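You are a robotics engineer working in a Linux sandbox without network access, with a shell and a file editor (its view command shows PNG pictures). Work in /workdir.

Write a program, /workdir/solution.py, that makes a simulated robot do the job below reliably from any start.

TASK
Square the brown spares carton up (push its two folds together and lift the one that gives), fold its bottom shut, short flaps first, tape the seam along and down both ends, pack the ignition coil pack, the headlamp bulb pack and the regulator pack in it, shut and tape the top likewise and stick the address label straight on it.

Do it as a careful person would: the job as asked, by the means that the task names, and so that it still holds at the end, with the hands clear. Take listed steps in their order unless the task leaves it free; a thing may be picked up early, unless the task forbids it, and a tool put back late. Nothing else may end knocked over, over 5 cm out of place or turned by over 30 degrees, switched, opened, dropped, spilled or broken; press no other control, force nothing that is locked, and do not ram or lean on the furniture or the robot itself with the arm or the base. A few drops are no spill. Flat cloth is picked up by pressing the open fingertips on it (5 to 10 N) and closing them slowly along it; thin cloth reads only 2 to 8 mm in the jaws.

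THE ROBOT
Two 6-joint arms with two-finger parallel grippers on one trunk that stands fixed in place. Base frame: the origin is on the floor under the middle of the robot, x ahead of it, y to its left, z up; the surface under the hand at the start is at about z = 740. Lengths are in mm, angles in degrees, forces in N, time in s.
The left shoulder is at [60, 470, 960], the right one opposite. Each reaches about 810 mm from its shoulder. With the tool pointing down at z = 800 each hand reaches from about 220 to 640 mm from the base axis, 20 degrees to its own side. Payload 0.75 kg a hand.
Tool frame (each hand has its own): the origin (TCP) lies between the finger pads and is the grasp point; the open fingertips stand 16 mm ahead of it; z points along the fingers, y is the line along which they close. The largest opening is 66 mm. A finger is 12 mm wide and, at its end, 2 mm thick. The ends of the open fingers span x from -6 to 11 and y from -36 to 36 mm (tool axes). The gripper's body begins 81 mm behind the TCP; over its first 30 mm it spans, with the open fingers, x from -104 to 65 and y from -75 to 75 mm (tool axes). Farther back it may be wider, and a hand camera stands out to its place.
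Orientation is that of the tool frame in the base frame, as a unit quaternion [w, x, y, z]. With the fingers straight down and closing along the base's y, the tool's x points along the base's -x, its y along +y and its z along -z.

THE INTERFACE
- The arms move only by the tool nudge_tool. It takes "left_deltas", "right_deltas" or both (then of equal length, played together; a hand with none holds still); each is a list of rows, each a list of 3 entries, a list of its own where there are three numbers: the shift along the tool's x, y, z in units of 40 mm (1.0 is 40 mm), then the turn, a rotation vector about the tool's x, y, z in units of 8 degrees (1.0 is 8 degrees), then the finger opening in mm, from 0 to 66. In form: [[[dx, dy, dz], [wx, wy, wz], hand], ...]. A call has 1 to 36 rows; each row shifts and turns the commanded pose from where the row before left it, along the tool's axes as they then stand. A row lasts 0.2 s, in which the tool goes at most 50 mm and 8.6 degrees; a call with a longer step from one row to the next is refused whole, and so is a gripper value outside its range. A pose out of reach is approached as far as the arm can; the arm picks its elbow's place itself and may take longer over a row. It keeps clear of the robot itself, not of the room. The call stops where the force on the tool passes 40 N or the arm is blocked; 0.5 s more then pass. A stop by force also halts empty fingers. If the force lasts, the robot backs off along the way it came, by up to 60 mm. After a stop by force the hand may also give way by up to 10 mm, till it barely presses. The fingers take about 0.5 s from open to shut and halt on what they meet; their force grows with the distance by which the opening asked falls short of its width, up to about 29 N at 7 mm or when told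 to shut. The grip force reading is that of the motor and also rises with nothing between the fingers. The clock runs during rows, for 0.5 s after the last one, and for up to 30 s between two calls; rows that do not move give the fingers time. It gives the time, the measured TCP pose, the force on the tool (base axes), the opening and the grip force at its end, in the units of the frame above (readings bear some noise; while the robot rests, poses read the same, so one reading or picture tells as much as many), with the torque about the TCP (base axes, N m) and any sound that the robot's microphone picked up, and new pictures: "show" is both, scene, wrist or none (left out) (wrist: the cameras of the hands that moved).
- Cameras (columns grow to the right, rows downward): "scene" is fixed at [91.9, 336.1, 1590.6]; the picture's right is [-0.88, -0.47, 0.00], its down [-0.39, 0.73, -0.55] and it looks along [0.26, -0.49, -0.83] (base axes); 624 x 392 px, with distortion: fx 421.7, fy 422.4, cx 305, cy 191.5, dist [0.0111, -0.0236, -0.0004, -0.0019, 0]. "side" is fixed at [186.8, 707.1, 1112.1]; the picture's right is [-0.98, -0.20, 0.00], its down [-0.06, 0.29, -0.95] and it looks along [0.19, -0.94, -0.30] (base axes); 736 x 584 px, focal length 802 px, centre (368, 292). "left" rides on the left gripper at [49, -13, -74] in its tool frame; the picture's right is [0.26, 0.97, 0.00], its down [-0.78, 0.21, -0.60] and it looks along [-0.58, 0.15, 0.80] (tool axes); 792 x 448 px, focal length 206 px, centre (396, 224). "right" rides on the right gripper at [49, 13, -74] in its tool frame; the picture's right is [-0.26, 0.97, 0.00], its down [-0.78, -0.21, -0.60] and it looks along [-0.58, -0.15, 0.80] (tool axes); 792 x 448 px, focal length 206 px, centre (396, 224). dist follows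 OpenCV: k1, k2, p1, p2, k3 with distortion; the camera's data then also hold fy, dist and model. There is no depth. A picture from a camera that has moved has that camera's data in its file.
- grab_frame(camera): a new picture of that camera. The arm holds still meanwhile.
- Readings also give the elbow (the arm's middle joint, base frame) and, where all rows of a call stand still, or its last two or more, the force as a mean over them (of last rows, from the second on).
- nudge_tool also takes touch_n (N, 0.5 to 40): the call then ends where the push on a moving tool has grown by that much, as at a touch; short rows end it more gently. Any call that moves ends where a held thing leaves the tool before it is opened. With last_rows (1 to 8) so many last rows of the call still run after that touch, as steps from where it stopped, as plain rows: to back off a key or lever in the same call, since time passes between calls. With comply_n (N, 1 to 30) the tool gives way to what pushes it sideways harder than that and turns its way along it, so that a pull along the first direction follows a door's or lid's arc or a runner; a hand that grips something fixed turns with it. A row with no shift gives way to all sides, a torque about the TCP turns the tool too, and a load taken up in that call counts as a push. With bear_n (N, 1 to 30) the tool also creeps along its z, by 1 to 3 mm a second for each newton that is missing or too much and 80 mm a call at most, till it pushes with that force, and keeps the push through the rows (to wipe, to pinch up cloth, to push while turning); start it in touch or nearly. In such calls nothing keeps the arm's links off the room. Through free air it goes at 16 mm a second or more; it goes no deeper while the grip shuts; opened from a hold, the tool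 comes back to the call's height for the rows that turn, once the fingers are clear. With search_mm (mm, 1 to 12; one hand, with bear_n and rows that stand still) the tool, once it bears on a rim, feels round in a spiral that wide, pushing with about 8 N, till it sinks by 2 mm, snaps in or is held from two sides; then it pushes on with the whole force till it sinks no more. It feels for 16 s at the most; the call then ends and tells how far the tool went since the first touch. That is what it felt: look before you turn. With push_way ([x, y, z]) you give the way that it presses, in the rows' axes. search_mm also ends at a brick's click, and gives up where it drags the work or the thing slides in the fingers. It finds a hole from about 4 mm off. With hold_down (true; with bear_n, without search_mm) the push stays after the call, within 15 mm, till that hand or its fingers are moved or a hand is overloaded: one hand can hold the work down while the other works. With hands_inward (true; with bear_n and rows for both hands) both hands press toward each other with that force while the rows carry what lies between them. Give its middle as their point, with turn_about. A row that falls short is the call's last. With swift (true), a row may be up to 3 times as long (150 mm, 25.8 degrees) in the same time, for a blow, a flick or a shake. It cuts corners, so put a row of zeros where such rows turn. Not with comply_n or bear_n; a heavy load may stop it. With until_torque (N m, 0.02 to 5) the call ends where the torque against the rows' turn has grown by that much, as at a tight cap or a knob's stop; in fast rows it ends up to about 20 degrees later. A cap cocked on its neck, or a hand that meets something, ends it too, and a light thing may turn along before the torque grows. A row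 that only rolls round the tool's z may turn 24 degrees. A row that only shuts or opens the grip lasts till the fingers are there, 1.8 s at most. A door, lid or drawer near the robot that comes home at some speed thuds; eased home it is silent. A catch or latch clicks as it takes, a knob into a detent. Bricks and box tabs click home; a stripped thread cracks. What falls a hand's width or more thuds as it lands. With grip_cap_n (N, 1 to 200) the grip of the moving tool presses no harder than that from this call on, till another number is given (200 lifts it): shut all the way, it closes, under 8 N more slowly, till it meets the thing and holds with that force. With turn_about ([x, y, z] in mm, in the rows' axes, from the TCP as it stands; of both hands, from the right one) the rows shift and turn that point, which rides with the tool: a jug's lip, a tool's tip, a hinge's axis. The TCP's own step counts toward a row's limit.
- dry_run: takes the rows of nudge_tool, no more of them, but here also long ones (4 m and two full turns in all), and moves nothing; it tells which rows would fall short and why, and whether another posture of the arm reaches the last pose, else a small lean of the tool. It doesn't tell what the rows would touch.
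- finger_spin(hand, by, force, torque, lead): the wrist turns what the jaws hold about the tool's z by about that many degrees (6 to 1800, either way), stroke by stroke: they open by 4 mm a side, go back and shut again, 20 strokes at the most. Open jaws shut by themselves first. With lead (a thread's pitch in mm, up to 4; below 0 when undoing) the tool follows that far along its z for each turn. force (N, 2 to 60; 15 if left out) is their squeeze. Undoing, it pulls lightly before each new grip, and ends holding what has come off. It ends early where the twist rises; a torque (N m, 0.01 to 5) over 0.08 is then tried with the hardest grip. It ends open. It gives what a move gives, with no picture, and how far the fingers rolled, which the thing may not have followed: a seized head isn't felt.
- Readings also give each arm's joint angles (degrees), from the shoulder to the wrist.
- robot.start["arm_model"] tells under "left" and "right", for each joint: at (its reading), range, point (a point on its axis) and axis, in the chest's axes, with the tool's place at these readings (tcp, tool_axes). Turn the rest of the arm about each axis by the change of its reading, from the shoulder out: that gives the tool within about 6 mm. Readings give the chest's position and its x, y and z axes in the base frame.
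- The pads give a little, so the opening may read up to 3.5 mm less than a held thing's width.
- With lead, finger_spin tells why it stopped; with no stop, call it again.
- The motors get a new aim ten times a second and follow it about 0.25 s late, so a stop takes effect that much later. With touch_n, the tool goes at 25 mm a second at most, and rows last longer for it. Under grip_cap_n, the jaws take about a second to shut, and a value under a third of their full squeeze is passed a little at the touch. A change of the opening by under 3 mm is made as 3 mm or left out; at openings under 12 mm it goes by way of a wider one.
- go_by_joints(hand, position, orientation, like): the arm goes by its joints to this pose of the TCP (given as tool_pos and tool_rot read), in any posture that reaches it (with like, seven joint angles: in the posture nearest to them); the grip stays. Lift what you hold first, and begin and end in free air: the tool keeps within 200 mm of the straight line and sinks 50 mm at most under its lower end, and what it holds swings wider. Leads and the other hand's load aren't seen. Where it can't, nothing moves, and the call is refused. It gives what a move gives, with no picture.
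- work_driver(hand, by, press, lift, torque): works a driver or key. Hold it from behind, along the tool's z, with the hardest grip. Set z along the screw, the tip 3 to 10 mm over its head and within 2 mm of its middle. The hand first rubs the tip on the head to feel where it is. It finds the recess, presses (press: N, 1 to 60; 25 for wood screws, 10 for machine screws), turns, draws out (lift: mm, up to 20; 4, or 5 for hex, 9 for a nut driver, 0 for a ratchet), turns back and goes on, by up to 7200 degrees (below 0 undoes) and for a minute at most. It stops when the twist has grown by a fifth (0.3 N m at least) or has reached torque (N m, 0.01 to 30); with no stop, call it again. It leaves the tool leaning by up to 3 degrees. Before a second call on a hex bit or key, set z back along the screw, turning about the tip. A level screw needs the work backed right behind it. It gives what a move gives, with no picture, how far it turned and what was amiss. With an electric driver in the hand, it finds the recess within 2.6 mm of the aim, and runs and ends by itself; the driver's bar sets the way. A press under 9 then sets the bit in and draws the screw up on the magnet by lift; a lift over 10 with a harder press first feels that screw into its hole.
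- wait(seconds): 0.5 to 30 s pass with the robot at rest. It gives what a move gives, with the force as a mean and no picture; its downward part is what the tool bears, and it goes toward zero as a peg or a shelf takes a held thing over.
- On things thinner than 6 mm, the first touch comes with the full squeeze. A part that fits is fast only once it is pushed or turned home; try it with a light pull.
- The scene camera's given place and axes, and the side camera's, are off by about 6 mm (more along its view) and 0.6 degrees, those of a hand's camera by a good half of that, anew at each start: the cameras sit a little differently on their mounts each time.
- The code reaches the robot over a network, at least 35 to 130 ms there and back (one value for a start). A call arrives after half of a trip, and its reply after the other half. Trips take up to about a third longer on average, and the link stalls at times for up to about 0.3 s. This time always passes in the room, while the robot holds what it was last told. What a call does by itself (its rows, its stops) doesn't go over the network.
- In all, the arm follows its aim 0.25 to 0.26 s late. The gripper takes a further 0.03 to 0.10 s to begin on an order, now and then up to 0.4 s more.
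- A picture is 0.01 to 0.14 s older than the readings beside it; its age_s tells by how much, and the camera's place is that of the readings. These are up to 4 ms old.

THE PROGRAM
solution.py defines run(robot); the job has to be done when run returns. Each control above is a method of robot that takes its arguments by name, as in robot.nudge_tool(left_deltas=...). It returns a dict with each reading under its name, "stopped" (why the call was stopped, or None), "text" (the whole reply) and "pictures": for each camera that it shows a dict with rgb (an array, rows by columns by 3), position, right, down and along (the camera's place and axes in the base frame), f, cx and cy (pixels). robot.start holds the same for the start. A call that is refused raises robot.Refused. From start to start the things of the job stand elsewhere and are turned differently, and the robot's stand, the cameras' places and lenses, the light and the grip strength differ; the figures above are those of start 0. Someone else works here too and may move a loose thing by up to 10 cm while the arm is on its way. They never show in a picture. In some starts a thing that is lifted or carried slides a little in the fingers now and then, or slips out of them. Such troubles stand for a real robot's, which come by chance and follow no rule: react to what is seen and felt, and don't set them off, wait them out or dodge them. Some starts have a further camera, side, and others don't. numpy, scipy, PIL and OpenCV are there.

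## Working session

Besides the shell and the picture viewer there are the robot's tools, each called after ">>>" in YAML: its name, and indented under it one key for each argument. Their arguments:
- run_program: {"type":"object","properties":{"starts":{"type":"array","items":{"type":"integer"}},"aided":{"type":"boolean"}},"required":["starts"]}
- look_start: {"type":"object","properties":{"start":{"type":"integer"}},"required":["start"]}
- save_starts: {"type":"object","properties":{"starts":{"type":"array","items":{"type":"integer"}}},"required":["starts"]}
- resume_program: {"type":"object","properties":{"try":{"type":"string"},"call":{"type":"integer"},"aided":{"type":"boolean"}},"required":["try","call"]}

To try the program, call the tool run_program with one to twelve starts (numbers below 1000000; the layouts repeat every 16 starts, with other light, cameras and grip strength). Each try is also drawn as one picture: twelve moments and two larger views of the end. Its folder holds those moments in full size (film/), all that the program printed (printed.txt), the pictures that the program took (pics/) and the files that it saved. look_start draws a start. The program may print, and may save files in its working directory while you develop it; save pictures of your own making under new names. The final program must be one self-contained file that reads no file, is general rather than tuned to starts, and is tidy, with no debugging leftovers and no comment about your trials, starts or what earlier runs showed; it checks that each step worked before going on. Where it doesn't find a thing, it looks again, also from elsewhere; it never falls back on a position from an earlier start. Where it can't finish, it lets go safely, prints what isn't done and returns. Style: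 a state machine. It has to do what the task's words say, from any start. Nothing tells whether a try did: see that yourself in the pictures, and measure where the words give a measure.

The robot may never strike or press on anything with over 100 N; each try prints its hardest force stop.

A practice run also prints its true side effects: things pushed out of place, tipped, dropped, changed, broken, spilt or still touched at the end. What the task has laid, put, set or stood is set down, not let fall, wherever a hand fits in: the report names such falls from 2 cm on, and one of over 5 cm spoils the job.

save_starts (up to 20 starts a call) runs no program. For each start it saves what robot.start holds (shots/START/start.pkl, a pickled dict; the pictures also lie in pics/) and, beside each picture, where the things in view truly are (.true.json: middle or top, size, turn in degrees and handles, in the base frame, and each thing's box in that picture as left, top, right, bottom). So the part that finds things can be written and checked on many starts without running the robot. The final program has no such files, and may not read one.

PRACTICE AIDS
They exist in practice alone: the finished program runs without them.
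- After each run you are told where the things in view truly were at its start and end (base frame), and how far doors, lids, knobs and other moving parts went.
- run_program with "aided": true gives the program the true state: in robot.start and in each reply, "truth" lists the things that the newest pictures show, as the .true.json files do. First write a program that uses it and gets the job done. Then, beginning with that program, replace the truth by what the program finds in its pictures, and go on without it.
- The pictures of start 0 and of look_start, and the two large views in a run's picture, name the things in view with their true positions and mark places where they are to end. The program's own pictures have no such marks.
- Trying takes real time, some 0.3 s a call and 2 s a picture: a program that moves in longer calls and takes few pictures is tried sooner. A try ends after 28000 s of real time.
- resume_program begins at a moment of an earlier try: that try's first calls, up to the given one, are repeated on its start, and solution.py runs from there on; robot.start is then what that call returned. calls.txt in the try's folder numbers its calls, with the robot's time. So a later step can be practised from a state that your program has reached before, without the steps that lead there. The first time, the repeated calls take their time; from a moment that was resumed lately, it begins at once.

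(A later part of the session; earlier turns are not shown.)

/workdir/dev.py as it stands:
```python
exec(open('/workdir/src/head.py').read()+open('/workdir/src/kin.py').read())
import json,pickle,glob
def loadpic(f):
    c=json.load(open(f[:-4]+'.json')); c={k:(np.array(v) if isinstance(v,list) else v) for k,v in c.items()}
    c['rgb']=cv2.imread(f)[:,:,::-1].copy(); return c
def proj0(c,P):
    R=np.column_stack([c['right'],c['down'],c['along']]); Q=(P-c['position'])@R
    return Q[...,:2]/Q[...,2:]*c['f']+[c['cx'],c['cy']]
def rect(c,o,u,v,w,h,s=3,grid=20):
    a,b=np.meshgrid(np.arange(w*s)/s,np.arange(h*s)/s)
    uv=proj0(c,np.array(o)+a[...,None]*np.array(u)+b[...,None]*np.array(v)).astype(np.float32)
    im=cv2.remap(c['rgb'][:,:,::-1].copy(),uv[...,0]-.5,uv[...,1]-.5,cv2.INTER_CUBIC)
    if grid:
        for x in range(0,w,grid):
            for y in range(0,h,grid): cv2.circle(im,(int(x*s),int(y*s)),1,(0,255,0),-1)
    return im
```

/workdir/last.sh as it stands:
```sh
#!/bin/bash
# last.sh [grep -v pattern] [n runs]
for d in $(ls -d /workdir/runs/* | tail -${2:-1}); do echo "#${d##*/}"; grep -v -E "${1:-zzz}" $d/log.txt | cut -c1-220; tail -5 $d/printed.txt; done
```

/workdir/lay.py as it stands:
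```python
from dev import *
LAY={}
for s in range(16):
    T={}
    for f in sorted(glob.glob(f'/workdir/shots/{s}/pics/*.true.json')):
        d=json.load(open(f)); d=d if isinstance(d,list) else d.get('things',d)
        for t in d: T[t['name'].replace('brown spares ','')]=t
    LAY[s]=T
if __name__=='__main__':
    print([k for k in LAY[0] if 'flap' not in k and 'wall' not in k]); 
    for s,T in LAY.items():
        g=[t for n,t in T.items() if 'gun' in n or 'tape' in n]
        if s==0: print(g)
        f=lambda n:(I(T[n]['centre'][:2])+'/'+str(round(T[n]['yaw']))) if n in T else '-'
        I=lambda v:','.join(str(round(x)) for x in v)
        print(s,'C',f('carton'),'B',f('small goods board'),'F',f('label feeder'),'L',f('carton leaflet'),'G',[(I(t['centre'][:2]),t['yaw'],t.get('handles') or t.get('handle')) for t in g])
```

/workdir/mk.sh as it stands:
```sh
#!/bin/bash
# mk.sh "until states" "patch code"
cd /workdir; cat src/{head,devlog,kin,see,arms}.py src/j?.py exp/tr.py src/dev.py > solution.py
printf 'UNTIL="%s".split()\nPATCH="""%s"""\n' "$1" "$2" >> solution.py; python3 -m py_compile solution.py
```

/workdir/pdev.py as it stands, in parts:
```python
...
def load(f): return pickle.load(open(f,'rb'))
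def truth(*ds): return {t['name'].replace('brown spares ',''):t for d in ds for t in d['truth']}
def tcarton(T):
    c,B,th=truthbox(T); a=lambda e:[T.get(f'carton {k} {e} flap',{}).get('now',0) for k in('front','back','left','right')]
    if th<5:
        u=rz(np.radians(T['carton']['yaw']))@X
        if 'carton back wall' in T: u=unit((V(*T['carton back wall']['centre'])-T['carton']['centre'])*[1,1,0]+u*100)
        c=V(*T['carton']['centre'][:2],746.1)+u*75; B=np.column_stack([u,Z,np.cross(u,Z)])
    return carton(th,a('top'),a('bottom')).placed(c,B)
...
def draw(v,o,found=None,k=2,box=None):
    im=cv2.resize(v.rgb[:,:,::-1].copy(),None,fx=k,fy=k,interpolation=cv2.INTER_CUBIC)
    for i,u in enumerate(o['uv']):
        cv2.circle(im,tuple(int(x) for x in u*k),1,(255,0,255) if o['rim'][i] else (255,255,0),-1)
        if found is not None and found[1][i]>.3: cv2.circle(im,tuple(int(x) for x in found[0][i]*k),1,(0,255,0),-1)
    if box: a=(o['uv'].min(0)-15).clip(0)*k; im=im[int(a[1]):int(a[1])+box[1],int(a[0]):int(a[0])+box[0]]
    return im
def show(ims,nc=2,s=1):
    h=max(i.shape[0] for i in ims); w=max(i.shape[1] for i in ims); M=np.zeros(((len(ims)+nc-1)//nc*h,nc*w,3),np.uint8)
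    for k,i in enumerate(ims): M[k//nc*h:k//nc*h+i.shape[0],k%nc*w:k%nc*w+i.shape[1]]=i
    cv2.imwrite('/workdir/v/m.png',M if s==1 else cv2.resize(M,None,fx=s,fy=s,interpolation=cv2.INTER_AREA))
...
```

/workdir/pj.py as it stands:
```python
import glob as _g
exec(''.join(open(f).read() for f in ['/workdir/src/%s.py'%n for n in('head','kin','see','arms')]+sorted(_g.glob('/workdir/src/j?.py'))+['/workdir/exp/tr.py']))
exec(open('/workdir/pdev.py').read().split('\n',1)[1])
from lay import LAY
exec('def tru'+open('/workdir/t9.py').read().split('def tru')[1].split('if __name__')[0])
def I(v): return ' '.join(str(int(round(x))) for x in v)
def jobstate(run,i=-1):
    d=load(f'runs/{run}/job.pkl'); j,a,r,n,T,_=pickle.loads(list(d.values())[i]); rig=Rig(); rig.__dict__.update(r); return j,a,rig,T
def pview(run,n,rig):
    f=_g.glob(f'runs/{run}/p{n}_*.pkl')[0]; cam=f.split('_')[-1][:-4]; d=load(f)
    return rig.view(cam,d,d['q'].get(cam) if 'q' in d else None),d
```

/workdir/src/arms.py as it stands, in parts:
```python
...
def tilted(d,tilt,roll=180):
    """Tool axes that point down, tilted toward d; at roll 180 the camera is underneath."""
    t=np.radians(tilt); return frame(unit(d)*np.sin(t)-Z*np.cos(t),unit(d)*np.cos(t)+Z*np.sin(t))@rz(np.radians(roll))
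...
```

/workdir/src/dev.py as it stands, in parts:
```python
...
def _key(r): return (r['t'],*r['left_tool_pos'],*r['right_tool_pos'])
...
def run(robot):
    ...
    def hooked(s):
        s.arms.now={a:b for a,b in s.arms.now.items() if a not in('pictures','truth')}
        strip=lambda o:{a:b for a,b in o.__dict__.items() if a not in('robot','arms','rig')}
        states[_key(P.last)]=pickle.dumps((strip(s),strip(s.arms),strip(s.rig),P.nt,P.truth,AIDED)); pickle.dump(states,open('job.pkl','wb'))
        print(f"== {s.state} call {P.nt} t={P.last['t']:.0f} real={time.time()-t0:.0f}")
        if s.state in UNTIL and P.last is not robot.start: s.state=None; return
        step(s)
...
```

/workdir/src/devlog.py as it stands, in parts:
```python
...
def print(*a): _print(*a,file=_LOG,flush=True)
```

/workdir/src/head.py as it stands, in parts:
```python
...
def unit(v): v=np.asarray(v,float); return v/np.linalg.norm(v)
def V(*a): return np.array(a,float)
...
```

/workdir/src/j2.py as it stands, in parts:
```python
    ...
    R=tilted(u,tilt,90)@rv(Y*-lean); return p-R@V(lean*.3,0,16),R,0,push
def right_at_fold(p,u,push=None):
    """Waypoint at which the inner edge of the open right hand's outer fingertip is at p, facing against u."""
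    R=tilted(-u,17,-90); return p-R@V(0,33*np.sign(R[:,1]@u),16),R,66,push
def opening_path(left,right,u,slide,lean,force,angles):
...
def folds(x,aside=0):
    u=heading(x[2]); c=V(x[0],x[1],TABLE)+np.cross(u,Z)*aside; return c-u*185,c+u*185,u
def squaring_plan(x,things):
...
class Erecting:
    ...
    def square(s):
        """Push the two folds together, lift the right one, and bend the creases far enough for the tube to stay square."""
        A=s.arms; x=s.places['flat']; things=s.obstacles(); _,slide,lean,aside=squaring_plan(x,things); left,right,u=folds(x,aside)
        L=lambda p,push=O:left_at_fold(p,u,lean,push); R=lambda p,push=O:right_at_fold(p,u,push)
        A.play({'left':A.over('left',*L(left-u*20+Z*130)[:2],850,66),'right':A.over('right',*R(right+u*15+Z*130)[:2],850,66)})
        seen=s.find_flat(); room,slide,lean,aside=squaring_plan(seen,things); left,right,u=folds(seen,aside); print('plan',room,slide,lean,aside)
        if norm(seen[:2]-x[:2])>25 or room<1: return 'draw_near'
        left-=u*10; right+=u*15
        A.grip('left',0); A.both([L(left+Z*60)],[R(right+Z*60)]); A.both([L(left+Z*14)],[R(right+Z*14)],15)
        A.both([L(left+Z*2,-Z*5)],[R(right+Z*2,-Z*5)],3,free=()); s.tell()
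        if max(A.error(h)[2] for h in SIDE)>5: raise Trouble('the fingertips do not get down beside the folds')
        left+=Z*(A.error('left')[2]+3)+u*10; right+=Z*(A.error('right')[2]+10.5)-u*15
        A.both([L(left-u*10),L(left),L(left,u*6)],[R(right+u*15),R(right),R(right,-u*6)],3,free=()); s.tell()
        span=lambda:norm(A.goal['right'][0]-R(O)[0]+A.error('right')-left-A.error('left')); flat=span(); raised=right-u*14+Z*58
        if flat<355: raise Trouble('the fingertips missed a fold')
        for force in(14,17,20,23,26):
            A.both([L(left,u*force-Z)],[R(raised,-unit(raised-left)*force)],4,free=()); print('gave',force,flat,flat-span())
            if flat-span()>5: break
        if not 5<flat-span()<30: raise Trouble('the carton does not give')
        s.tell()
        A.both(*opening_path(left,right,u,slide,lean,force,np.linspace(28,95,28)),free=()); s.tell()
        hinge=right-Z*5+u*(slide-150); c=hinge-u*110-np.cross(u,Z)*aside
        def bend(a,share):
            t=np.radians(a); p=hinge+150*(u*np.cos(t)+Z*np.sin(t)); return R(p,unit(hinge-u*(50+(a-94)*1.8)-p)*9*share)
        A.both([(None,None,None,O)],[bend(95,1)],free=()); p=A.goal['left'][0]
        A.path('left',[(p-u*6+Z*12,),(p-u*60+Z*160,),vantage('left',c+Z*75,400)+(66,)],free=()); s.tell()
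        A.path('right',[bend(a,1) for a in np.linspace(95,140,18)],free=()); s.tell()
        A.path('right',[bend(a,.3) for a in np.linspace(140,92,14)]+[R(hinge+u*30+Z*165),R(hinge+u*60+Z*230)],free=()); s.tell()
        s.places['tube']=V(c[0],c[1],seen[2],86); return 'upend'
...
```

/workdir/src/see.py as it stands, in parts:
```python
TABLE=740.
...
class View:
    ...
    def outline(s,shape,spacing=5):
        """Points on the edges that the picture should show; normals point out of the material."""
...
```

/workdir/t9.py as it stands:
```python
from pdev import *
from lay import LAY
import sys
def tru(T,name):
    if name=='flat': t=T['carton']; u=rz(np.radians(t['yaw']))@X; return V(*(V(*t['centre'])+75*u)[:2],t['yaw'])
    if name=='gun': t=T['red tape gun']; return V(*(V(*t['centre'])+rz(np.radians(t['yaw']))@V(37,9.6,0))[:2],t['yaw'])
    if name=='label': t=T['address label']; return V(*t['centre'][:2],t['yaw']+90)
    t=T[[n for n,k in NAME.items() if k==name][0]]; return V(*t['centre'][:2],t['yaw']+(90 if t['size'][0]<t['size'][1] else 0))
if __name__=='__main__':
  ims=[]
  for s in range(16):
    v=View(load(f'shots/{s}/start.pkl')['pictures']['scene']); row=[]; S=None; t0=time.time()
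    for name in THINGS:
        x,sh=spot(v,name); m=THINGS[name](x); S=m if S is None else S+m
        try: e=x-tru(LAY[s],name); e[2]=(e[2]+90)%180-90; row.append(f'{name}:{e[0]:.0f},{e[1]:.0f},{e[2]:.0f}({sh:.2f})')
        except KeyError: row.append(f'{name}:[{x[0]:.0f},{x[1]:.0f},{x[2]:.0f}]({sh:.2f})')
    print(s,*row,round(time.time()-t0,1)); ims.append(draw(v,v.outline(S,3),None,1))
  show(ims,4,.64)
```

>>> resume_program:
  try: "064_start10"
  call: 16
  aided: true

```text
start 10: the program ran to its end; ended at 38 s after 2 calls; force stops 0; side effects: none; picture: runs/066_start10/film.png
truly, at the start (base frame, mm): brown spares carton middle [472.0, -208.0, 742.0], turned -94.0 degrees; ignition coil pack middle [372.0, 110.0, 770.0], turned -75.0 degrees; brown spares carton inside top [428.0, -205.0, 818.0], turned -94.0 degrees; headlamp bulb pack middle [356.0, -6.0, 771.0], turned -75.0 degrees; regulator pack middle [443.0, 17.0, 767.0], turned -75.0 degrees; address label middle [567.0, 110.0, 815.0], turned -80.0 degrees; brown spares carton back bottom flap middle [374.0, -352.0, 751.0], turned to 0.0 degrees (shut 90.0, open 0.0); small goods board middle [389.0, 44.0, 744.0], turned -75.0 degrees; brown spares carton front bottom flap middle [384.0, -202.0, 742.0], turned to 0.0 degrees (shut 90.0, open 0.0); brown spares carton back wall middle [463.0, -358.0, 751.0], turned to 178.0 degrees (shut 90.0, open 0.0); brown spares carton left bottom flap middle [390.0, -168.0, 748.0], turned to 0.0 degrees (shut 90.0, open 0.0); brown spares carton left wall middle [475.0, -173.0, 748.0], turned to 2.0 degrees (shut 90.0, open 0.0); brown spares carton back top flap middle [551.0, -364.0, 751.0], turned to 0.0 degrees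 (shut 90.0, open 0.0); brown spares carton front top flap middle [561.0, -214.0, 742.0], turned to 0.0 degrees (shut 90.0, open 0.0); brown spares carton left top flap middle [559.0, -179.0, 748.0], turned to 0.0 degrees (shut 90.0, open 0.0); label feeder middle [593.0, 115.0, 777.0], turned -80.0 degrees
truly, at the end (base frame, mm): brown spares carton middle [472.0, -208.0, 742.0], turned -94.0 degrees; ignition coil pack middle [372.0, 110.0, 770.0], turned -75.0 degrees; brown spares carton inside top [428.0, -205.0, 818.0], turned -94.0 degrees; headlamp bulb pack middle [356.0, -6.0, 771.0], turned -75.0 degrees; regulator pack middle [443.0, 17.0, 767.0], turned -75.0 degrees; address label middle [567.0, 110.0, 815.0], turned -80.0 degrees; red tape gun middle [489.0, -569.0, 769.0], turned 11.0 degrees; brown spares carton right bottom flap middle [376.0, -387.0, 744.0], turned to -0.0 degrees (shut 90.0, open 0.0); brown spares carton right wall middle [460.0, -393.0, 744.0], turned to 2.0 degrees (shut 90.0, open 0.0); brown spares carton back bottom flap middle [374.0, -352.0, 751.0], turned to 0.0 degrees (shut 90.0, open 0.0); brown spares carton back wall middle [463.0, -358.0, 751.0], turned to 178.0 degrees (shut 90.0, open 0.0); brown spares carton back top flap middle [551.0, -364.0, 751.0], turned to 0.0 degrees (shut 90.0, open 0.0); small goods board middle [389.0, 44.0, 744.0], turned -75.0 degrees; label feeder middle [593.0, 115.0, 777.0], turned -80.0 degrees; brown spares carton front bottom flap middle [384.0, -202.0, 742.0], turned to 0.0 degrees (shut 90.0, open 0.0); brown spares carton left bottom flap middle [390.0, -168.0, 748.0], turned to 0.0 degrees (shut 90.0, open 0.0)
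truly, parts that move: brown spares carton back bottom flap turns from 90 (shut) to 0 (open) degrees: 0 at the start, 0 to 0 on the way, 0 at the end; brown spares carton front bottom flap turns from 90 (shut) to 0 (open) degrees: 0 at the start, 0 to 0 on the way, 0 at the end; brown spares carton back wall turns from 90 (shut) to 0 (open) degrees: 178 at the start, 178 to 178 on the way, 178 at the end; brown spares carton left bottom flap turns from 90 (shut) to 0 (open) degrees: 0 at the start, 0 to 0 on the way, 0 at the end; brown spares carton left wall turns from 90 (shut) to 0 (open) degrees: 2 at the start, 2 to 2 on the way, 2 at the end; brown spares carton back top flap turns from 90 (shut) to 0 (open) degrees: 0 at the start, 0 to 0 on the way, 0 at the end; brown spares carton front top flap turns from 90 (shut) to 0 (open) degrees: 0 at the start, 0 to 0 on the way, 0 at the end; brown spares carton left top flap turns from 90 (shut) to 0 (open) degrees: 0 at the start, 0 to 0 on the way, 0 at the end
```

```bash
cd /workdir && ./last.sh
```

```text
#066_start10
resumed (np.float64(0.0), '/workdir/runs/065_start10/job.pkl')
== probe call 16 t=38 real=0
Traceback (most recent call last):
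  File "solution.py", line 747, in run
    try: job.work()
         ~~~~~~~~^^
  File "solution.py", line 655, in work
    while s.state: s.step()
                   ~~~~~~^^
  File "solution.py", line 745, in hooked
    step(s)
    ~~~~^^^
  File "solution.py", line 653, in step
    s.state=getattr(s,s.state)()
            ~~~~~~~^^^^^^^^^^^
AttributeError: 'Job' object has no attribute 'probe'

   T end c 468 -283 746 l -94/-0 hz 0.00 th 2 B 0/0/0/0 T 0/0/-/- | l e 0 0 0 f 0 0 -1 g66 r e 0 0 0 f 0 0 -1 g66
== end call 18 t=38 real=1
```

```bash
cd /workdir && rm runs/065_start10/job.pkl runs/066_start10/job.pkl; python3 - <<'E'
s=open('/workdir/src/dev.py').read()
s=s.replace("        states[_key(P.last)]=pickle","        if P.last is not robot.start: states[_key(P.last)]=pickle")
open('/workdir/src/dev.py','w').write(s)
E
./mk.sh 'take_gun' ''
```

```text
(no output)
```

>>> resume_program:
  try: "064_start10"
  call: 16
  aided: true

```text
start 10: the program ran to its end; ended at 118 s after 44 calls; force stops 0; side effects: none; picture: runs/067_start10/film.png
truly, at the start (base frame, mm): brown spares carton middle [472.0, -208.0, 742.0], turned -94.0 degrees; ignition coil pack middle [372.0, 110.0, 770.0], turned -75.0 degrees; brown spares carton inside top [428.0, -205.0, 818.0], turned -94.0 degrees; headlamp bulb pack middle [356.0, -6.0, 771.0], turned -75.0 degrees; regulator pack middle [443.0, 17.0, 767.0], turned -75.0 degrees; address label middle [567.0, 110.0, 815.0], turned -80.0 degrees; brown spares carton back bottom flap middle [374.0, -352.0, 751.0], turned to 0.0 degrees (shut 90.0, open 0.0); small goods board middle [389.0, 44.0, 744.0], turned -75.0 degrees; brown spares carton front bottom flap middle [384.0, -202.0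, 742.0], turned to 0.0 degrees (shut 90.0, open 0.0); brown spares carton back wall middle [463.0, -358.0, 751.0], turned to 178.0 degrees (shut 90.0, open 0.0); brown spares carton left bottom flap middle [390.0, -168.0, 748.0], turned to 0.0 degrees (shut 90.0, open 0.0); brown spares carton left wall middle [475.0, -173.0, 748.0], turned to 2.0 degrees (shut 90.0, open 0.0); brown spares carton back top flap middle [551.0, -364.0, 751.0], turned to 0.0 degrees (shut 90.0, open 0.0); brown spares carton front top flap middle [561.0, -214.0, 742.0], turned to 0.0 degrees (shut 90.0, open 0.0); brown spares carton left top flap middle [559.0, -179.0, 748.0], turned to 0.0 degrees (shut 90.0, open 0.0); label feeder middle [593.0, 115.0, 777.0], turned -80.0 degrees
truly, at the end (base frame, mm): brown spares carton middle [311.0, -421.0, 742.0], turned -89.0 degrees; ignition coil pack middle [372.0, 110.0, 770.0], turned -75.0 degrees; headlamp bulb pack middle [360.0, -9.0, 771.0], turned -73.0 degrees; regulator pack middle [443.0, 17.0, 767.0], turned -75.0 degrees; address label middle [567.0, 110.0, 815.0], turned -80.0 degrees; brown spares carton left bottom flap middle [224.0, -320.0, 818.0], turned to 0.3 degrees (shut 90.0, open 0.0); brown spares carton back bottom flap middle [222.0, -440.0, 895.0], turned to -0.7 degrees (shut 90.0, open 0.0); brown spares carton left wall middle [309.0, -318.0, 818.0], turned to 83.6 degrees (shut 90.0, open 0.0); brown spares carton back wall middle [311.0, -438.0, 895.0], turned to 96.4 degrees (shut 90.0, open 0.0); brown spares carton left top flap middle [394.0, -316.0, 818.0], turned to 0.4 degrees (shut 90.0, open 0.0); brown spares carton back top flap middle [400.0, -436.0, 894.0], turned to 0.1 degrees (shut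 90.0, open 0.0); brown spares carton front bottom flap middle [222.0, -423.0, 742.0], turned to 0.1 degrees (shut 90.0, open 0.0); brown spares carton right bottom flap middle [228.0, -543.0, 818.0], turned to 0.0 degrees (shut 90.0, open 0.0); brown spares carton right wall middle [313.0, -541.0, 818.0], turned to 83.6 degrees (shut 90.0, open 0.0); brown spares carton front top flap middle [400.0, -420.0, 742.0], turned to 0.8 degrees (shut 90.0, open 0.0); brown spares carton right top flap middle [398.0, -540.0, 818.0], turned to 0.0 degrees (shut 90.0, open 0.0)
truly, parts that move: brown spares carton back bottom flap turns from 90 (shut) to 0 (open) degrees: 0 at the start, -0.7 to 0 on the way, -0.7 at the end; brown spares carton front bottom flap turns from 90 (shut) to 0 (open) degrees: 0 at the start, 0 to 0.3 on the way, 0.1 at the end; brown spares carton back wall turns from 90 (shut) to 0 (open) degrees: 178 at the start, 45 to 178 on the way, 96.4 at the end; brown spares carton left bottom flap turns from 90 (shut) to 0 (open) degrees: 0 at the start, 0 to 12.3 on the way, 0.3 at the end; brown spares carton left wall turns from 90 (shut) to 0 (open) degrees: 2 at the start, 2 to 135 on the way, 83.6 at the end; brown spares carton back top flap turns from 90 (shut) to 0 (open) degrees: 0 at the start, 0 to 0.1 on the way, 0.1 at the end; brown spares carton front top flap turns from 90 (shut) to 0 (open) degrees: 0 at the start, 0 to 1 on the way, 0.8 at the end; brown spares carton left top flap turns from 90 (shut) to 0 (open) degrees: 0 at the start, 0 to 0.4 on the way, 0.4 at the end
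```

```bash
cd /workdir && ./last.sh
```

```text
#067_start10
resumed (np.float64(0.10000000000002274), '/workdir/runs/064_start10/job.pkl')
== draw_near call 16 t=38 real=0
goal [ 365.  -327.7  -93.7] 8.95505495064548
   fit 20 [468.7, -286.2, -94.8] [0.3, 0.2, 0.1] 0.67
   T  c 367 -322 746 l -95/0 hz 0.00 th 2 B 0/0/0/- T 0/0/0/- | l e 2 -1 0 f 0 -1 0 g66 r e -1 2 1 f 0 -2 -1 g66
== square call 23 t=59 real=22
   fit 28 [369.6, -325.2, -95.4] [0.3, 0.3, 0.1] 0.51
   fit 28 [369.6, -325.2, -95.4] [0.3, 0.3, 0.1] 0.5
plan 5.026284837857588 40 30 33
   T  c 367 -322 746 l -95/0 hz 0.00 th 2 B 0/0/0/- T 0/0/0/- | l e -1 0 -2 f 2 -3 -6 g0 r e 1 0 -1 f -2 -1 -4 g66
   T  c 367 -324 746 l -95/0 hz -0.00 th 2 B 0/0/0/- T 0/0/0/- | l e 1 -1 -1 f -3 -2 2 g0 r e 1 -3 1 f 1 8 -4 g66
gave 14 371.91418710810626 6.719083859671969
   T  c 368 -317 777 l -95/0 hz -0.00 th 26 B 0/0/0/- T 0/0/0/0 | l e 2 -1 -2 f -5 -8 4 g0 r e 1 -3 3 f 7 18 -17 g66
   T  c 372 -287 819 l -93/-1 hz 0.00 th 98 B 0/0/12/- T 0/0/0/0 | l e 1 -1 -2 f -10 14 8 g0 r e 3 -5 -2 f -1 7 -1 g66
   T  c 370 -283 818 l -95/-0 hz 0.00 th 97 B 0/0/1/- T 0/0/0/0 | l e -1 2 -5 f -2 5 3 g66 r e -1 0 -1 f 1 3 -6 g66
   T  c 383 -229 796 l -95/0 hz -0.00 th 135 B 0/0/1/0 T 0/0/-/0 | l e -2 2 -3 f -1 3 1 g66 r e 6 -4 10 f 5 13 -27 g66
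   T  c 359 -410 859 l -94/32 hz -0.01 th 98 B 0/0/1/0 T 1/0/-/0 | l e -2 2 -1 f -1 2 0 g66 r e 0 -1 0 f -1 0 1 g66
== upend call 45 t=99 real=76
   fit 50 [382.3, -302.3, -100.8, 89.6] [1.2, 3.4, 0.5, 1.5] 0.1
   fit 50 [323.7, -414.0, -76.4, 84.7] [1.0, 1.0, 1.0, 0.3] 0.15
   fit 54 [360.0, -302.1, -89.6, 83.2] [0.5, 4.0, 0.4, 1.4] 0.05
   fit 54 [316.2, -379.4, -122.7, 85.7] [1.4, 2.1, 0.5, 0.8] 0.06
   fit 58 [376.5, -273.8, -90.2, 78.8] [0.5, 0.5, 0.4, 0.3] 0.11
   fit 58 [349.5, -388.5, -133.1, 85.6] [0.9, 0.6, 0.4, 0.6] 0.09
 653, in step
    s.state=getattr(s,s.state)()
            ~~~~~~~~~~~~~~~~~~^^
  File "solution.py", line 563, in upend
    A.play({h:A.over(h,p-R[:,2]*120+Z*110,R,930,66)}); seen=s.find_tube()
                                                            ~~~~~~~~~~~^^
  File "solution.py", line 558, in find_tube
    x=s.places['tube']; s.places['tube']=x=s.locate('carton',lying,x,(8,8,5,8),('scene',*SIDE),V(x[0],x[1],820),930); return x
                                           ~~~~~~~~^^^^^^^^^^^^^^^^^^^^^^^^^^^^^^^^^^^^^^^^^^^^^^^^^^^^^^^^^^^^^^^^^
  File "solution.py", line 451, in locate
    raise Trouble(f'the {what} is not to be seen')
<run_path>.Trouble: the carton is not to be seen

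   T end c 311 -430 818 l -89/0 hz -0.00 th 84 B 0/-1/0/0 T 1/0/0/0 | l e -2 -1 1 f -1 2 0 g66 r e 0 0 -2 f -1 0 1 g66
== end call 60 t=116 real=99
```

```bash
cd /workdir && ls runs/067_start10/pics | tail -22 | tr '\n' ' '; ls runs/067_start10/film; tail -25 runs/067_start10/calls.txt | cut -c1-150; python3 - <<'E'
from pj import *
ims=[]
for n in(39,42,44,46):
    f=glob.glob(f'runs/067_start10/p{n}_*.pkl')
    if f: ims.append(cv2.resize(load(f[0])['rgb'][0:260,170:480,::-1],None,fx=2,fy=2,interpolation=cv2.INTER_CUBIC))
print(sorted(int(f.split('/p')[-1].split('_')[0]) for f in glob.glob('runs/067_start10/p*_scene.pkl')))
show(ims)
E
```

```text
062_scene.json 062_scene.png 063_left.json 063_left.png 064_right.json 064_right.png 067_scene.json 067_scene.png 068_left.json 068_left.png 069_right.json 069_right.png 071_scene.json 071_scene.png 072_left.json 072_left.png 073_right.json 073_right.png 074_scene.json 074_scene.png 075_side.json 075_side.png 00_32s.png
01_49s.png
02_59s.png
03_68s.png
04_73s.png
05_83s.png
06_89s.png
07_94s.png
08_99s.png
09_111s.png
10_116s.png
11_118s.png
36 76.6 s nudge_tool
37 76.7 s grab_frame
38 83.1 s nudge_tool
39 83.2 s grab_frame
40 84.8 s nudge_tool
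41 89.2 s nudge_tool
42 89.3 s grab_frame
43 93.5 s nudge_tool
44 93.6 s grab_frame
45 98.8 s nudge_tool
46 98.9 s grab_frame
47 104.5 s nudge_tool
48 104.7 s grab_frame
49 104.8 s grab_frame
50 104.9 s grab_frame
51 111.2 s nudge_tool
52 111.3 s grab_frame
53 111.4 s grab_frame
54 111.5 s grab_frame
55 115.9 s nudge_tool
56 116.0 s grab_frame
57 116.1 s grab_frame
58 116.2 s grab_frame
59 117.8 s grab_frame
60 118.0 s grab_frame
[18, 24, 26, 33, 35, 37, 39, 42, 44, 46, 48, 52, 56, 59]
```

View /workdir/v/m.png

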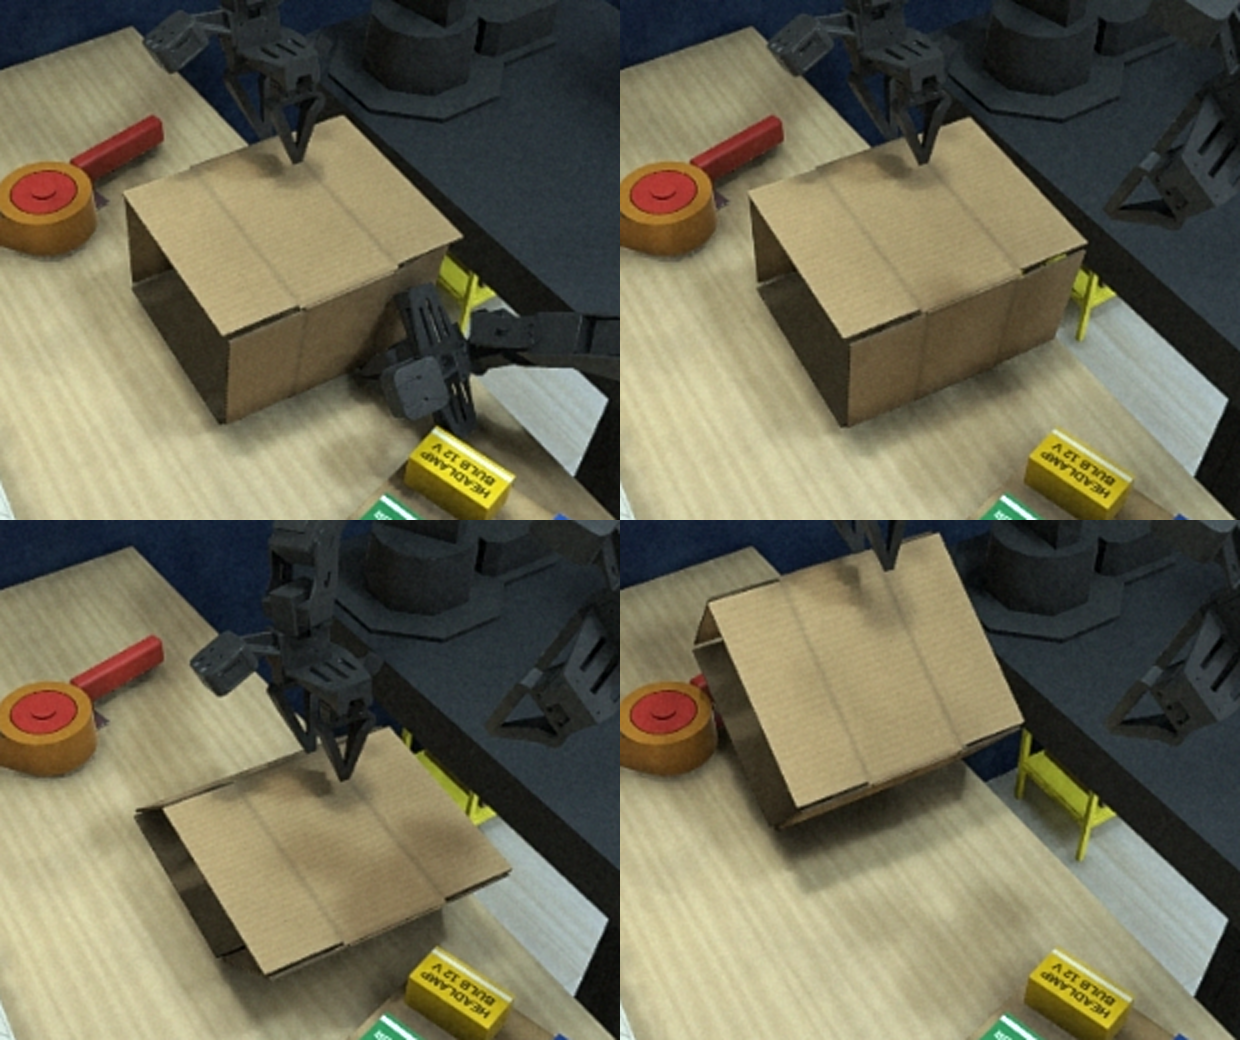

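```bash
cd /workdir && python3 - <<'E'
s=open('/workdir/src/j2.py').read()
s=s.replace("c=V(x[0],x[1],TABLE)+np.cross(u,Z)*aside; return c-u*185,c+u*185,u","c=V(x[0],x[1],TABLE); return c-u*185+np.cross(u,Z)*aside,c+u*185,u")
s=s.replace("c=hinge-u*110-np.cross(u,Z)*aside","c=hinge-u*110")
s=s.replace("np.linspace(28,95,28)","np.linspace(28,93,28)").replace("bend(95,1)","bend(94,1)").replace("np.linspace(95,140,18)","np.linspace(94,137,18)").replace("np.linspace(140,92,14)","np.linspace(137,92,14)")
open('/workdir/src/j2.py','w').write(s)
E
./mk.sh 'take_gun' ''
```

```text
(no output)
```

>>> resume_program:
  try: "067_start10"
  call: 23
  aided: true

```text
start 10: the program ran to its end; ended at 118 s after 36 calls; force stops 0; side effects: none; picture: runs/068_start10/film.png
truly, at the start (base frame, mm): brown spares carton middle [472.0, -208.0, 742.0], turned -94.0 degrees; ignition coil pack middle [372.0, 110.0, 770.0], turned -75.0 degrees; brown spares carton inside top [428.0, -205.0, 818.0], turned -94.0 degrees; headlamp bulb pack middle [356.0, -6.0, 771.0], turned -75.0 degrees; regulator pack middle [443.0, 17.0, 767.0], turned -75.0 degrees; address label middle [567.0, 110.0, 815.0], turned -80.0 degrees; brown spares carton back bottom flap middle [374.0, -352.0, 751.0], turned to 0.0 degrees (shut 90.0, open 0.0); small goods board middle [389.0, 44.0, 744.0], turned -75.0 degrees; brown spares carton front bottom flap middle [384.0, -202.0, 742.0], turned to 0.0 degrees (shut 90.0, open 0.0); brown spares carton back wall middle [463.0, -358.0, 751.0], turned to 178.0 degrees (shut 90.0, open 0.0); brown spares carton left bottom flap middle [390.0, -168.0, 748.0], turned to 0.0 degrees (shut 90.0, open 0.0); brown spares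 carton left wall middle [475.0, -173.0, 748.0], turned to 2.0 degrees (shut 90.0, open 0.0); brown spares carton back top flap middle [551.0, -364.0, 751.0], turned to 0.0 degrees (shut 90.0, open 0.0); brown spares carton front top flap middle [561.0, -214.0, 742.0], turned to 0.0 degrees (shut 90.0, open 0.0); brown spares carton left top flap middle [559.0, -179.0, 748.0], turned to 0.0 degrees (shut 90.0, open 0.0); label feeder middle [593.0, 115.0, 777.0], turned -80.0 degrees
truly, at the end (base frame, mm): brown spares carton middle [319.0, -463.0, 742.0], turned -87.0 degrees; ignition coil pack middle [372.0, 110.0, 770.0], turned -75.0 degrees; headlamp bulb pack middle [360.0, -12.0, 771.0], turned -74.0 degrees; regulator pack middle [443.0, 17.0, 767.0], turned -75.0 degrees; address label middle [567.0, 110.0, 815.0], turned -80.0 degrees; brown spares carton left bottom flap middle [228.0, -366.0, 818.0], turned to 1.3 degrees (shut 90.0, open 0.0); brown spares carton left wall middle [313.0, -360.0, 819.0], turned to 83.2 degrees (shut 90.0, open 0.0); brown spares carton back bottom flap middle [229.0, -485.0, 895.0], turned to -1.0 degrees (shut 90.0, open 0.0); brown spares carton back wall middle [318.0, -481.0, 895.0], turned to 96.8 degrees (shut 90.0, open 0.0); brown spares carton left top flap middle [397.0, -357.0, 820.0], turned to 0.5 degrees (shut 90.0, open 0.0); brown spares carton back top flap middle [406.0, -476.0, 896.0], turned to 0.1 degrees (shut 90.0, open 0.0); brown spares carton front bottom flap middle [230.0, -468.0, 742.0], turned to 0.7 degrees (shut 90.0, open 0.0); brown spares carton front top flap middle [407.0, -459.0, 744.0], turned to 1.5 degrees (shut 90.0, open 0.0); brown spares carton right bottom flap middle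 [239.0, -588.0, 817.0], turned to 0.0 degrees (shut 90.0, open 0.0); brown spares carton right wall middle [324.0, -584.0, 819.0], turned to 83.2 degrees (shut 90.0, open 0.0); brown spares carton right top flap middle [409.0, -580.0, 819.0], turned to 0.0 degrees (shut 90.0, open 0.0)
truly, parts that move: brown spares carton back bottom flap turns from 90 (shut) to 0 (open) degrees: 0 at the start, -1 to 0 on the way, -1 at the end; brown spares carton front bottom flap turns from 90 (shut) to 0 (open) degrees: 0 at the start, 0 to 0.7 on the way, 0.7 at the end; brown spares carton back wall turns from 90 (shut) to 0 (open) degrees: 178 at the start, 45 to 178 on the way, 96.8 at the end; brown spares carton left bottom flap turns from 90 (shut) to 0 (open) degrees: 0 at the start, 0 to 10.5 on the way, 1.3 at the end; brown spares carton left wall turns from 90 (shut) to 0 (open) degrees: 2 at the start, 2 to 135 on the way, 83.2 at the end; brown spares carton back top flap turns from 90 (shut) to 0 (open) degrees: 0 at the start, 0 to 0.1 on the way, 0.1 at the end; brown spares carton front top flap turns from 90 (shut) to 0 (open) degrees: 0 at the start, 0 to 1.5 on the way, 1.5 at the end; brown spares carton left top flap turns from 90 (shut) to 0 (open) degrees: 0 at the start, 0 to 0.5 on the way, 0.5 at the end
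```

```bash
cd /workdir && ./last.sh
```

```text
#068_start10
resumed (np.float64(0.20000000000004547), '/workdir/runs/067_start10/job.pkl')
== square call 23 t=59 real=0
   fit 27 [369.2, -325.4, -95.6] [0.4, 0.3, 0.2] 0.48
   fit 27 [369.1, -325.8, -95.5] [0.4, 0.3, 0.2] 0.47
plan 5.026284837857588 40 30 33
   T  c 367 -322 746 l -95/0 hz 0.00 th 2 B 0/0/0/- T 0/0/0/- | l e 0 2 -2 f 1 -2 -6 g0 r e -2 0 -2 f -1 -1 -4 g66
   T  c 365 -325 746 l -94/0 hz 0.00 th 2 B 0/0/0/- T 0/0/0/- | l e 0 -3 0 f -3 -2 1 g0 r e 1 -4 0 f 1 8 -2 g66
gave 14 372.39353228123554 7.509715889738743
   T  c 366 -318 778 l -94/0 hz 0.00 th 27 B 0/0/0/- T 0/0/0/0 | l e 0 -3 -2 f -6 -4 5 g0 r e 1 -3 3 f 6 17 -15 g66
   T  c 370 -286 819 l -93/-0 hz -0.01 th 93 B 0/0/10/- T 0/0/0/0 | l e 4 0 -3 f -10 14 9 g0 r e 1 -4 1 f 1 7 -6 g66
   T  c 369 -283 818 l -93/0 hz -0.00 th 96 B 0/0/1/- T 1/0/0/0 | l e -2 1 -6 f -1 4 3 g66 r e 1 0 -1 f 1 3 -6 g66
   T  c 376 -236 797 l -94/0 hz -0.00 th 135 B 0/0/-/0 T 1/0/0/0 | l e -2 1 -3 f -1 3 2 g66 r e 5 -6 5 f 3 9 -19 g66
   T  c 353 -411 858 l -94/32 hz -0.01 th 99 B 0/0/1/0 T 1/0/0/0 | l e -2 1 -1 f 0 1 0 g66 r e 0 -1 -1 f 0 1 2 g66
== upend call 44 t=99 real=51
   fit 49 [386.6, -295.6, -97.0, 80.4] [1.3, 2.6, 0.5, 1.3] 0.08
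   fit 49 [338.9, -391.4, -123.6, 87.9] [3.1, 6.5, 1.2, 2.7] 0.03
   fit 53 [360.4, -285.4, -87.5, 80.5] [0.5, 1.6, 0.4, 0.8] 0.11
   fit 53 [352.0, -370.1, -133.8, 87.3] [3.3, 4.1, 0.6, 2.1] 0.04
   fit 57 [379.0, -301.1, -102.0, 87.0] [1.4, 4.9, 0.2, 2.0] 0.06
   fit 57 [336.2, -364.8, -109.0, 86.8] [2.2, 5.2, 0.5, 2.3] 0.04
 653, in step
    s.state=getattr(s,s.state)()
            ~~~~~~~~~~~~~~~~~~^^
  File "solution.py", line 563, in upend
    A.play({h:A.over(h,p-R[:,2]*120+Z*110,R,930,66)}); seen=s.find_tube()
                                                            ~~~~~~~~~~~^^
  File "solution.py", line 558, in find_tube
    x=s.places['tube']; s.places['tube']=x=s.locate('carton',lying,x,(8,8,5,8),('scene',*SIDE),V(x[0],x[1],820),930); return x
                                           ~~~~~~~~^^^^^^^^^^^^^^^^^^^^^^^^^^^^^^^^^^^^^^^^^^^^^^^^^^^^^^^^^^^^^^^^^
  File "solution.py", line 451, in locate
    raise Trouble(f'the {what} is not to be seen')
<run_path>.Trouble: the carton is not to be seen

   T end c 318 -472 819 l -87/0 hz 0.01 th 83 B 1/-1/1/0 T 2/0/0/0 | l e -3 -1 -1 f 0 1 0 g66 r e 1 -1 -1 f -3 0 3 g66
== end call 59 t=116 real=75
```

```bash
cd /workdir && python3 - <<'E'
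s=open('/workdir/src/j2.py').read()
s=s.replace('''def right_at_fold(p,u,push=None):''','''def right_at_fold(p,u,push=None,tilt=17):''')
s=s.replace("R=tilted(-u,17,-90); return p-R@V(0,33*np.sign(R[:,1]@u),16),R,66,push","R=tilted(-u,tilt,-90); return p-R@V(0,33*np.sign(R[:,1]@u),16)-Z*min(tilt*1.15,0),R,66,push")
s=s.replace("""            t=np.radians(a); p=hinge+150*(u*np.cos(t)+Z*np.sin(t)); return R(p,unit(hinge-u*(50+(a-94)*1.8)-p)*9*share)
""","""            t=np.radians(a); p=hinge+150*(u*np.cos(t)+Z*np.sin(t)); tilt=np.interp(a,(94,108,120),(17,1,-10)) if share==1 else -10
            return right_at_fold(p+Z*(tilt<1)*2,u,unit(hinge-u*(50+(a-94)*1.8)-p)*9*share,tilt)
""")
s=s.replace("[R(hinge+u*30+Z*165),R(hinge+u*60+Z*230)]","[right_at_fold(hinge+u*20+Z*up,u,O,-10) for up in(165,230)]")
open('/workdir/src/j2.py','w').write(s)
E
./mk.sh 'take_gun' ''
```

```text
(no output)
```

>>> resume_program:
  try: "067_start10"
  call: 23
  aided: true

```text
start 10: the program ran to its end; ended at 148 s after 50 calls; force stops 1, the hardest at 40 N; side effects: pk carton left is still touched; pk carton right bottom is still touched; pk carton back bottom is still touched; picture: runs/069_start10/film.png
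truly, at the start (base frame, mm): brown spares carton middle [472.0, -208.0, 742.0], turned -94.0 degrees; ignition coil pack middle [372.0, 110.0, 770.0], turned -75.0 degrees; brown spares carton inside top [428.0, -205.0, 818.0], turned -94.0 degrees; headlamp bulb pack middle [356.0, -6.0, 771.0], turned -75.0 degrees; regulator pack middle [443.0, 17.0, 767.0], turned -75.0 degrees; address label middle [567.0, 110.0, 815.0], turned -80.0 degrees; brown spares carton back bottom flap middle [374.0, -352.0, 751.0], turned to 0.0 degrees (shut 90.0, open 0.0); small goods board middle [389.0, 44.0, 744.0], turned -75.0 degrees; brown spares carton front bottom flap middle [384.0, -202.0, 742.0], turned to 0.0 degrees (shut 90.0, open 0.0); brown spares carton back wall middle [463.0, -358.0, 751.0], turned to 178.0 degrees (shut 90.0, open 0.0); brown spares carton left bottom flap middle [390.0, -168.0, 748.0], turned to 0.0 degrees (shut 90.0, open 0.0); brown spares carton left wall middle [475.0, -173.0, 748.0], turned to 2.0 degrees (shut 90.0, open 0.0); brown spares carton back top flap middle [551.0, -364.0, 751.0], turned to 0.0 degrees (shut 90.0, open 0.0); brown spares carton front top flap middle [561.0, -214.0, 742.0], turned to 0.0 degrees (shut 90.0, open 0.0); brown spares carton left top flap middle [559.0, -179.0, 748.0], turned to 0.0 degrees (shut 90.0, open 0.0); label feeder middle [593.0, 115.0, 777.0], turned -80.0 degrees
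truly, at the end (base frame, mm): brown spares carton middle [347.0, -231.0, 905.0], turned -75.0 degrees; ignition coil pack middle [372.0, 110.0, 770.0], turned -75.0 degrees; brown spares carton inside top [426.0, -243.0, 943.0], turned -75.0 degrees; headlamp bulb pack middle [358.0, -7.0, 771.0], turned -75.0 degrees; regulator pack middle [443.0, 17.0, 767.0], turned -75.0 degrees; address label middle [567.0, 110.0, 815.0], turned -80.0 degrees; brown spares carton right bottom flap middle [443.0, -300.0, 893.0], turned to 92.3 degrees (shut 90.0, open 0.0); brown spares carton front bottom flap middle [355.0, -288.0, 972.0], turned to -1.1 degrees (shut 90.0, open 0.0); brown spares carton left wall middle [401.0, -135.0, 979.0], turned to 87.4 degrees (shut 90.0, open 0.0); brown spares carton left bottom flap middle [410.0, -190.0, 1043.0], turned to 1.4 degrees (shut 90.0, open 0.0); brown spares carton right wall middle [444.0, -299.0, 834.0], turned to 87.4 degrees (shut 90.0, open 0.0); brown spares carton back bottom flap middle [509.0, -260.0, 976.0], turned to -3.0 degrees (shut 90.0, open 0.0); brown spares carton back wall middle [498.0, -203.0, 909.0], turned to 92.6 degrees (shut 90.0, open 0.0); brown spares carton left top flap middle [393.0, -80.0, 915.0], turned to 0.0 degrees (shut 90.0, open 0.0); brown spares carton front top flap middle [341.0, -173.0, 838.0], turned to 4.6 degrees (shut 90.0, open 0.0); brown spares carton right top flap middle [435.0, -244.0, 770.0], turned to 1.8 degrees (shut 90.0, open 0.0)
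truly, parts that move: brown spares carton back bottom flap turns from 90 (shut) to 0 (open) degrees: 0 at the start, -8.9 to 0.9 on the way, -3 at the end; brown spares carton front bottom flap turns from 90 (shut) to 0 (open) degrees: 0 at the start, -1.1 to 0 on the way, -1.1 at the end; brown spares carton back wall turns from 90 (shut) to 0 (open) degrees: 178 at the start, 45 to 178 on the way, 92.6 at the end; brown spares carton left bottom flap turns from 90 (shut) to 0 (open) degrees: 0 at the start, 0 to 10.8 on the way, 1.4 at the end; brown spares carton left wall turns from 90 (shut) to 0 (open) degrees: 2 at the start, 2 to 135 on the way, 87.4 at the end; brown spares carton back top flap turns from 90 (shut) to 0 (open) degrees: 0 at the start, 0 to 1.7 on the way, 0.5 at the end; brown spares carton front top flap turns from 90 (shut) to 0 (open) degrees: 0 at the start, 0 to 4.9 on the way, 4.6 at the end; brown spares carton left top flap turns from 90 (shut) to 0 (open) degrees: 0 at the start, 0 to 0 on the way, 0 at the end
```

```bash
cd /workdir && ./last.sh
```

```text
#069_start10
resumed (np.float64(0.20000000000004547), '/workdir/runs/067_start10/job.pkl')
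== square call 23 t=59 real=0
   fit 27 [369.2, -325.2, -95.6] [0.4, 0.3, 0.2] 0.49
   fit 27 [369.1, -326.0, -95.4] [0.4, 0.3, 0.2] 0.46
plan 5.026284837857588 40 30 33
   T  c 367 -322 746 l -95/0 hz 0.00 th 2 B 0/0/0/- T 0/0/0/- | l e -1 0 -1 f 1 -1 -5 g0 r e -2 0 -2 f 0 0 -3 g66
   T  c 366 -324 746 l -94/0 hz 0.00 th 2 B 0/0/0/- T 0/0/0/- | l e -1 -2 -1 f -1 -4 1 g0 r e 0 -3 0 f 2 8 -3 g66
gave 14 372.51398320520497 7.693935484953045
   T  c 368 -319 777 l -94/0 hz -0.00 th 26 B 0/0/0/- T 0/0/0/0 | l e 0 -3 -1 f -6 -4 5 g0 r e 1 -4 4 f 6 18 -15 g66
   T  c 370 -287 818 l -93/0 hz -0.00 th 94 B 0/0/11/- T 0/0/0/0 | l e -1 -2 -3 f -8 13 7 g0 r e 1 -3 0 f 1 7 -5 g66
   T  c 370 -284 818 l -93/0 hz -0.00 th 97 B 0/0/1/- T 0/0/0/0 | l e -2 1 -5 f -1 3 2 g66 r e 1 0 0 f 0 3 -6 g66
   T  c 379 -234 796 l -93/0 hz -0.00 th 135 B 0/0/1/0 T 0/0/-/0 | l e -3 1 -3 f 0 2 1 g66 r e 3 -3 6 f 0 3 -16 g64
   T  c 373 -300 818 l -93/0 hz 0.00 th 83 B 0/0/1/- T 0/0/0/0 | l e -3 1 -1 f 0 1 0 g66 r e 0 -1 0 f 0 1 0 g66
== upend call 44 t=99 real=49
   fit 49 [374.7, -295.2, -92.8, 83.2] [0.2, 0.4, 0.2, 0.2] 0.47
   fit 49 [374.6, -295.2, -92.6, 83.3] [0.2, 0.4, 0.2, 0.2] 0.47
   T  c 374 -300 819 l -94/0 hz -0.01 th 82 B 0/-9/1/- T 1/0/0/0 | l e -3 1 3 f 1 0 -2 g66 r e 2 2 0 f -7 -1 2 g3
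   T  c 397 -295 868 l -93/0 hz -1.00 th 78 B -1/1/1/0 T -/2/0/0 | l e -4 0 4 f 1 -1 -2 g66 r e 0 0 -2 f 1 0 1 g3
== place_box call 56 t=118 real=69
== short_flaps call 60 t=124 real=76
   fit 64 [354.3, -217.2, -46.2, 88.1, 2.3, 2.1, -2.1, 2.4] [0.4, 0.4, 0.2, 0.4] 0.39
   fit 64 [352.1, -214.3, -46.1, 85.4, 1.4, 2.3, 0.6, 1.7] [0.3, 0.3, 0.1, 0.3] 0.41
   fit 68 [357.2, -220.9, -46.5, 91.8, 2.6, -0.6, -0.5, 3.6] [0.4, 0.4, 0.1, 0.3] 0.43
   fit 68 [344.1, -197.7, -47.7, 88.0, -1.5, 3.3, 0.2, 1.7] [0.4, 0.4, 0.2, 0.4] 0.37
   T  c 346 -204 866 l -46/-0 hz -1.00 th 78 B -1/-1/1/0 T 1/0/0/- | l e 2 3 -1 f 0 0 0 g66 r e -3 0 1 f 1 2 -1 g66
  STOP 71 stopped in row 14 (left hand): the force on the tool passed its limit at 40 N (the readings are from after the stop); the commanded pose is now the me
^^
  File "solution.py", line 410, in both
    def both(s,left,right,step=30,turn=6,free=SIDE): s.play({'left':s.line('left',left,step,turn),'right':s.line('right',right,step,turn)},free)
                                                     ~~~~~~^^^^^^^^^^^^^^^^^^^^^^^^^^^^^^^^^^^^^^^^^^^^^^^^^^^^^^^^^^^^^^^^^^^^^^^^^^^^^^^^^^^^^
  File "solution.py", line 382, in play
    s.send(**rows)
    ~~~~~~^^^^^^^^
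  File "solution.py", line 368, in send
    s.reset(); raise Trouble(why)
               ^^^^^^^^^^^^^^^^^^
<run_path>.Trouble: stopped in row 14 (left hand): the force on the tool passed its limit at 40 N (the readings are from after the stop); the commanded pose is now the measured one

   T end c 423 -217 907 l -75/-41 hz -0.76 th 87 B -1/-3/1/92 T 5/-/0/2 | l e 0 0 0 f 0 -1 -1 g66 r e 0 0 0 f 0 0 -1 g66
== end call 73 t=148 real=100
```

```bash
cd /workdir && cat > ov.py <<'E'
from pj import *
import sys
run=sorted(glob.glob('runs/*'))[-1][5:] if sys.argv[1]=='-' else glob.glob(f'runs/{sys.argv[1]}*')[0][5:]
j,a,rig,T=jobstate(run); V_=[pview(run,n,rig) for n in sys.argv[3:]]; T=truth(*[d for v,d in V_]); S=tcarton(T); ims=[]
for v,d in V_:
    o=v.outline(S); im=draw(v,o,None,1) if v.name!='scene' else draw(v,o,None,2)[:448*1,300:1092]
    ims.append(im)
show(ims,int(sys.argv[2]))
E
python3 ov.py - 2 62 63 64 66 67 68
```

```text
(no output)
```

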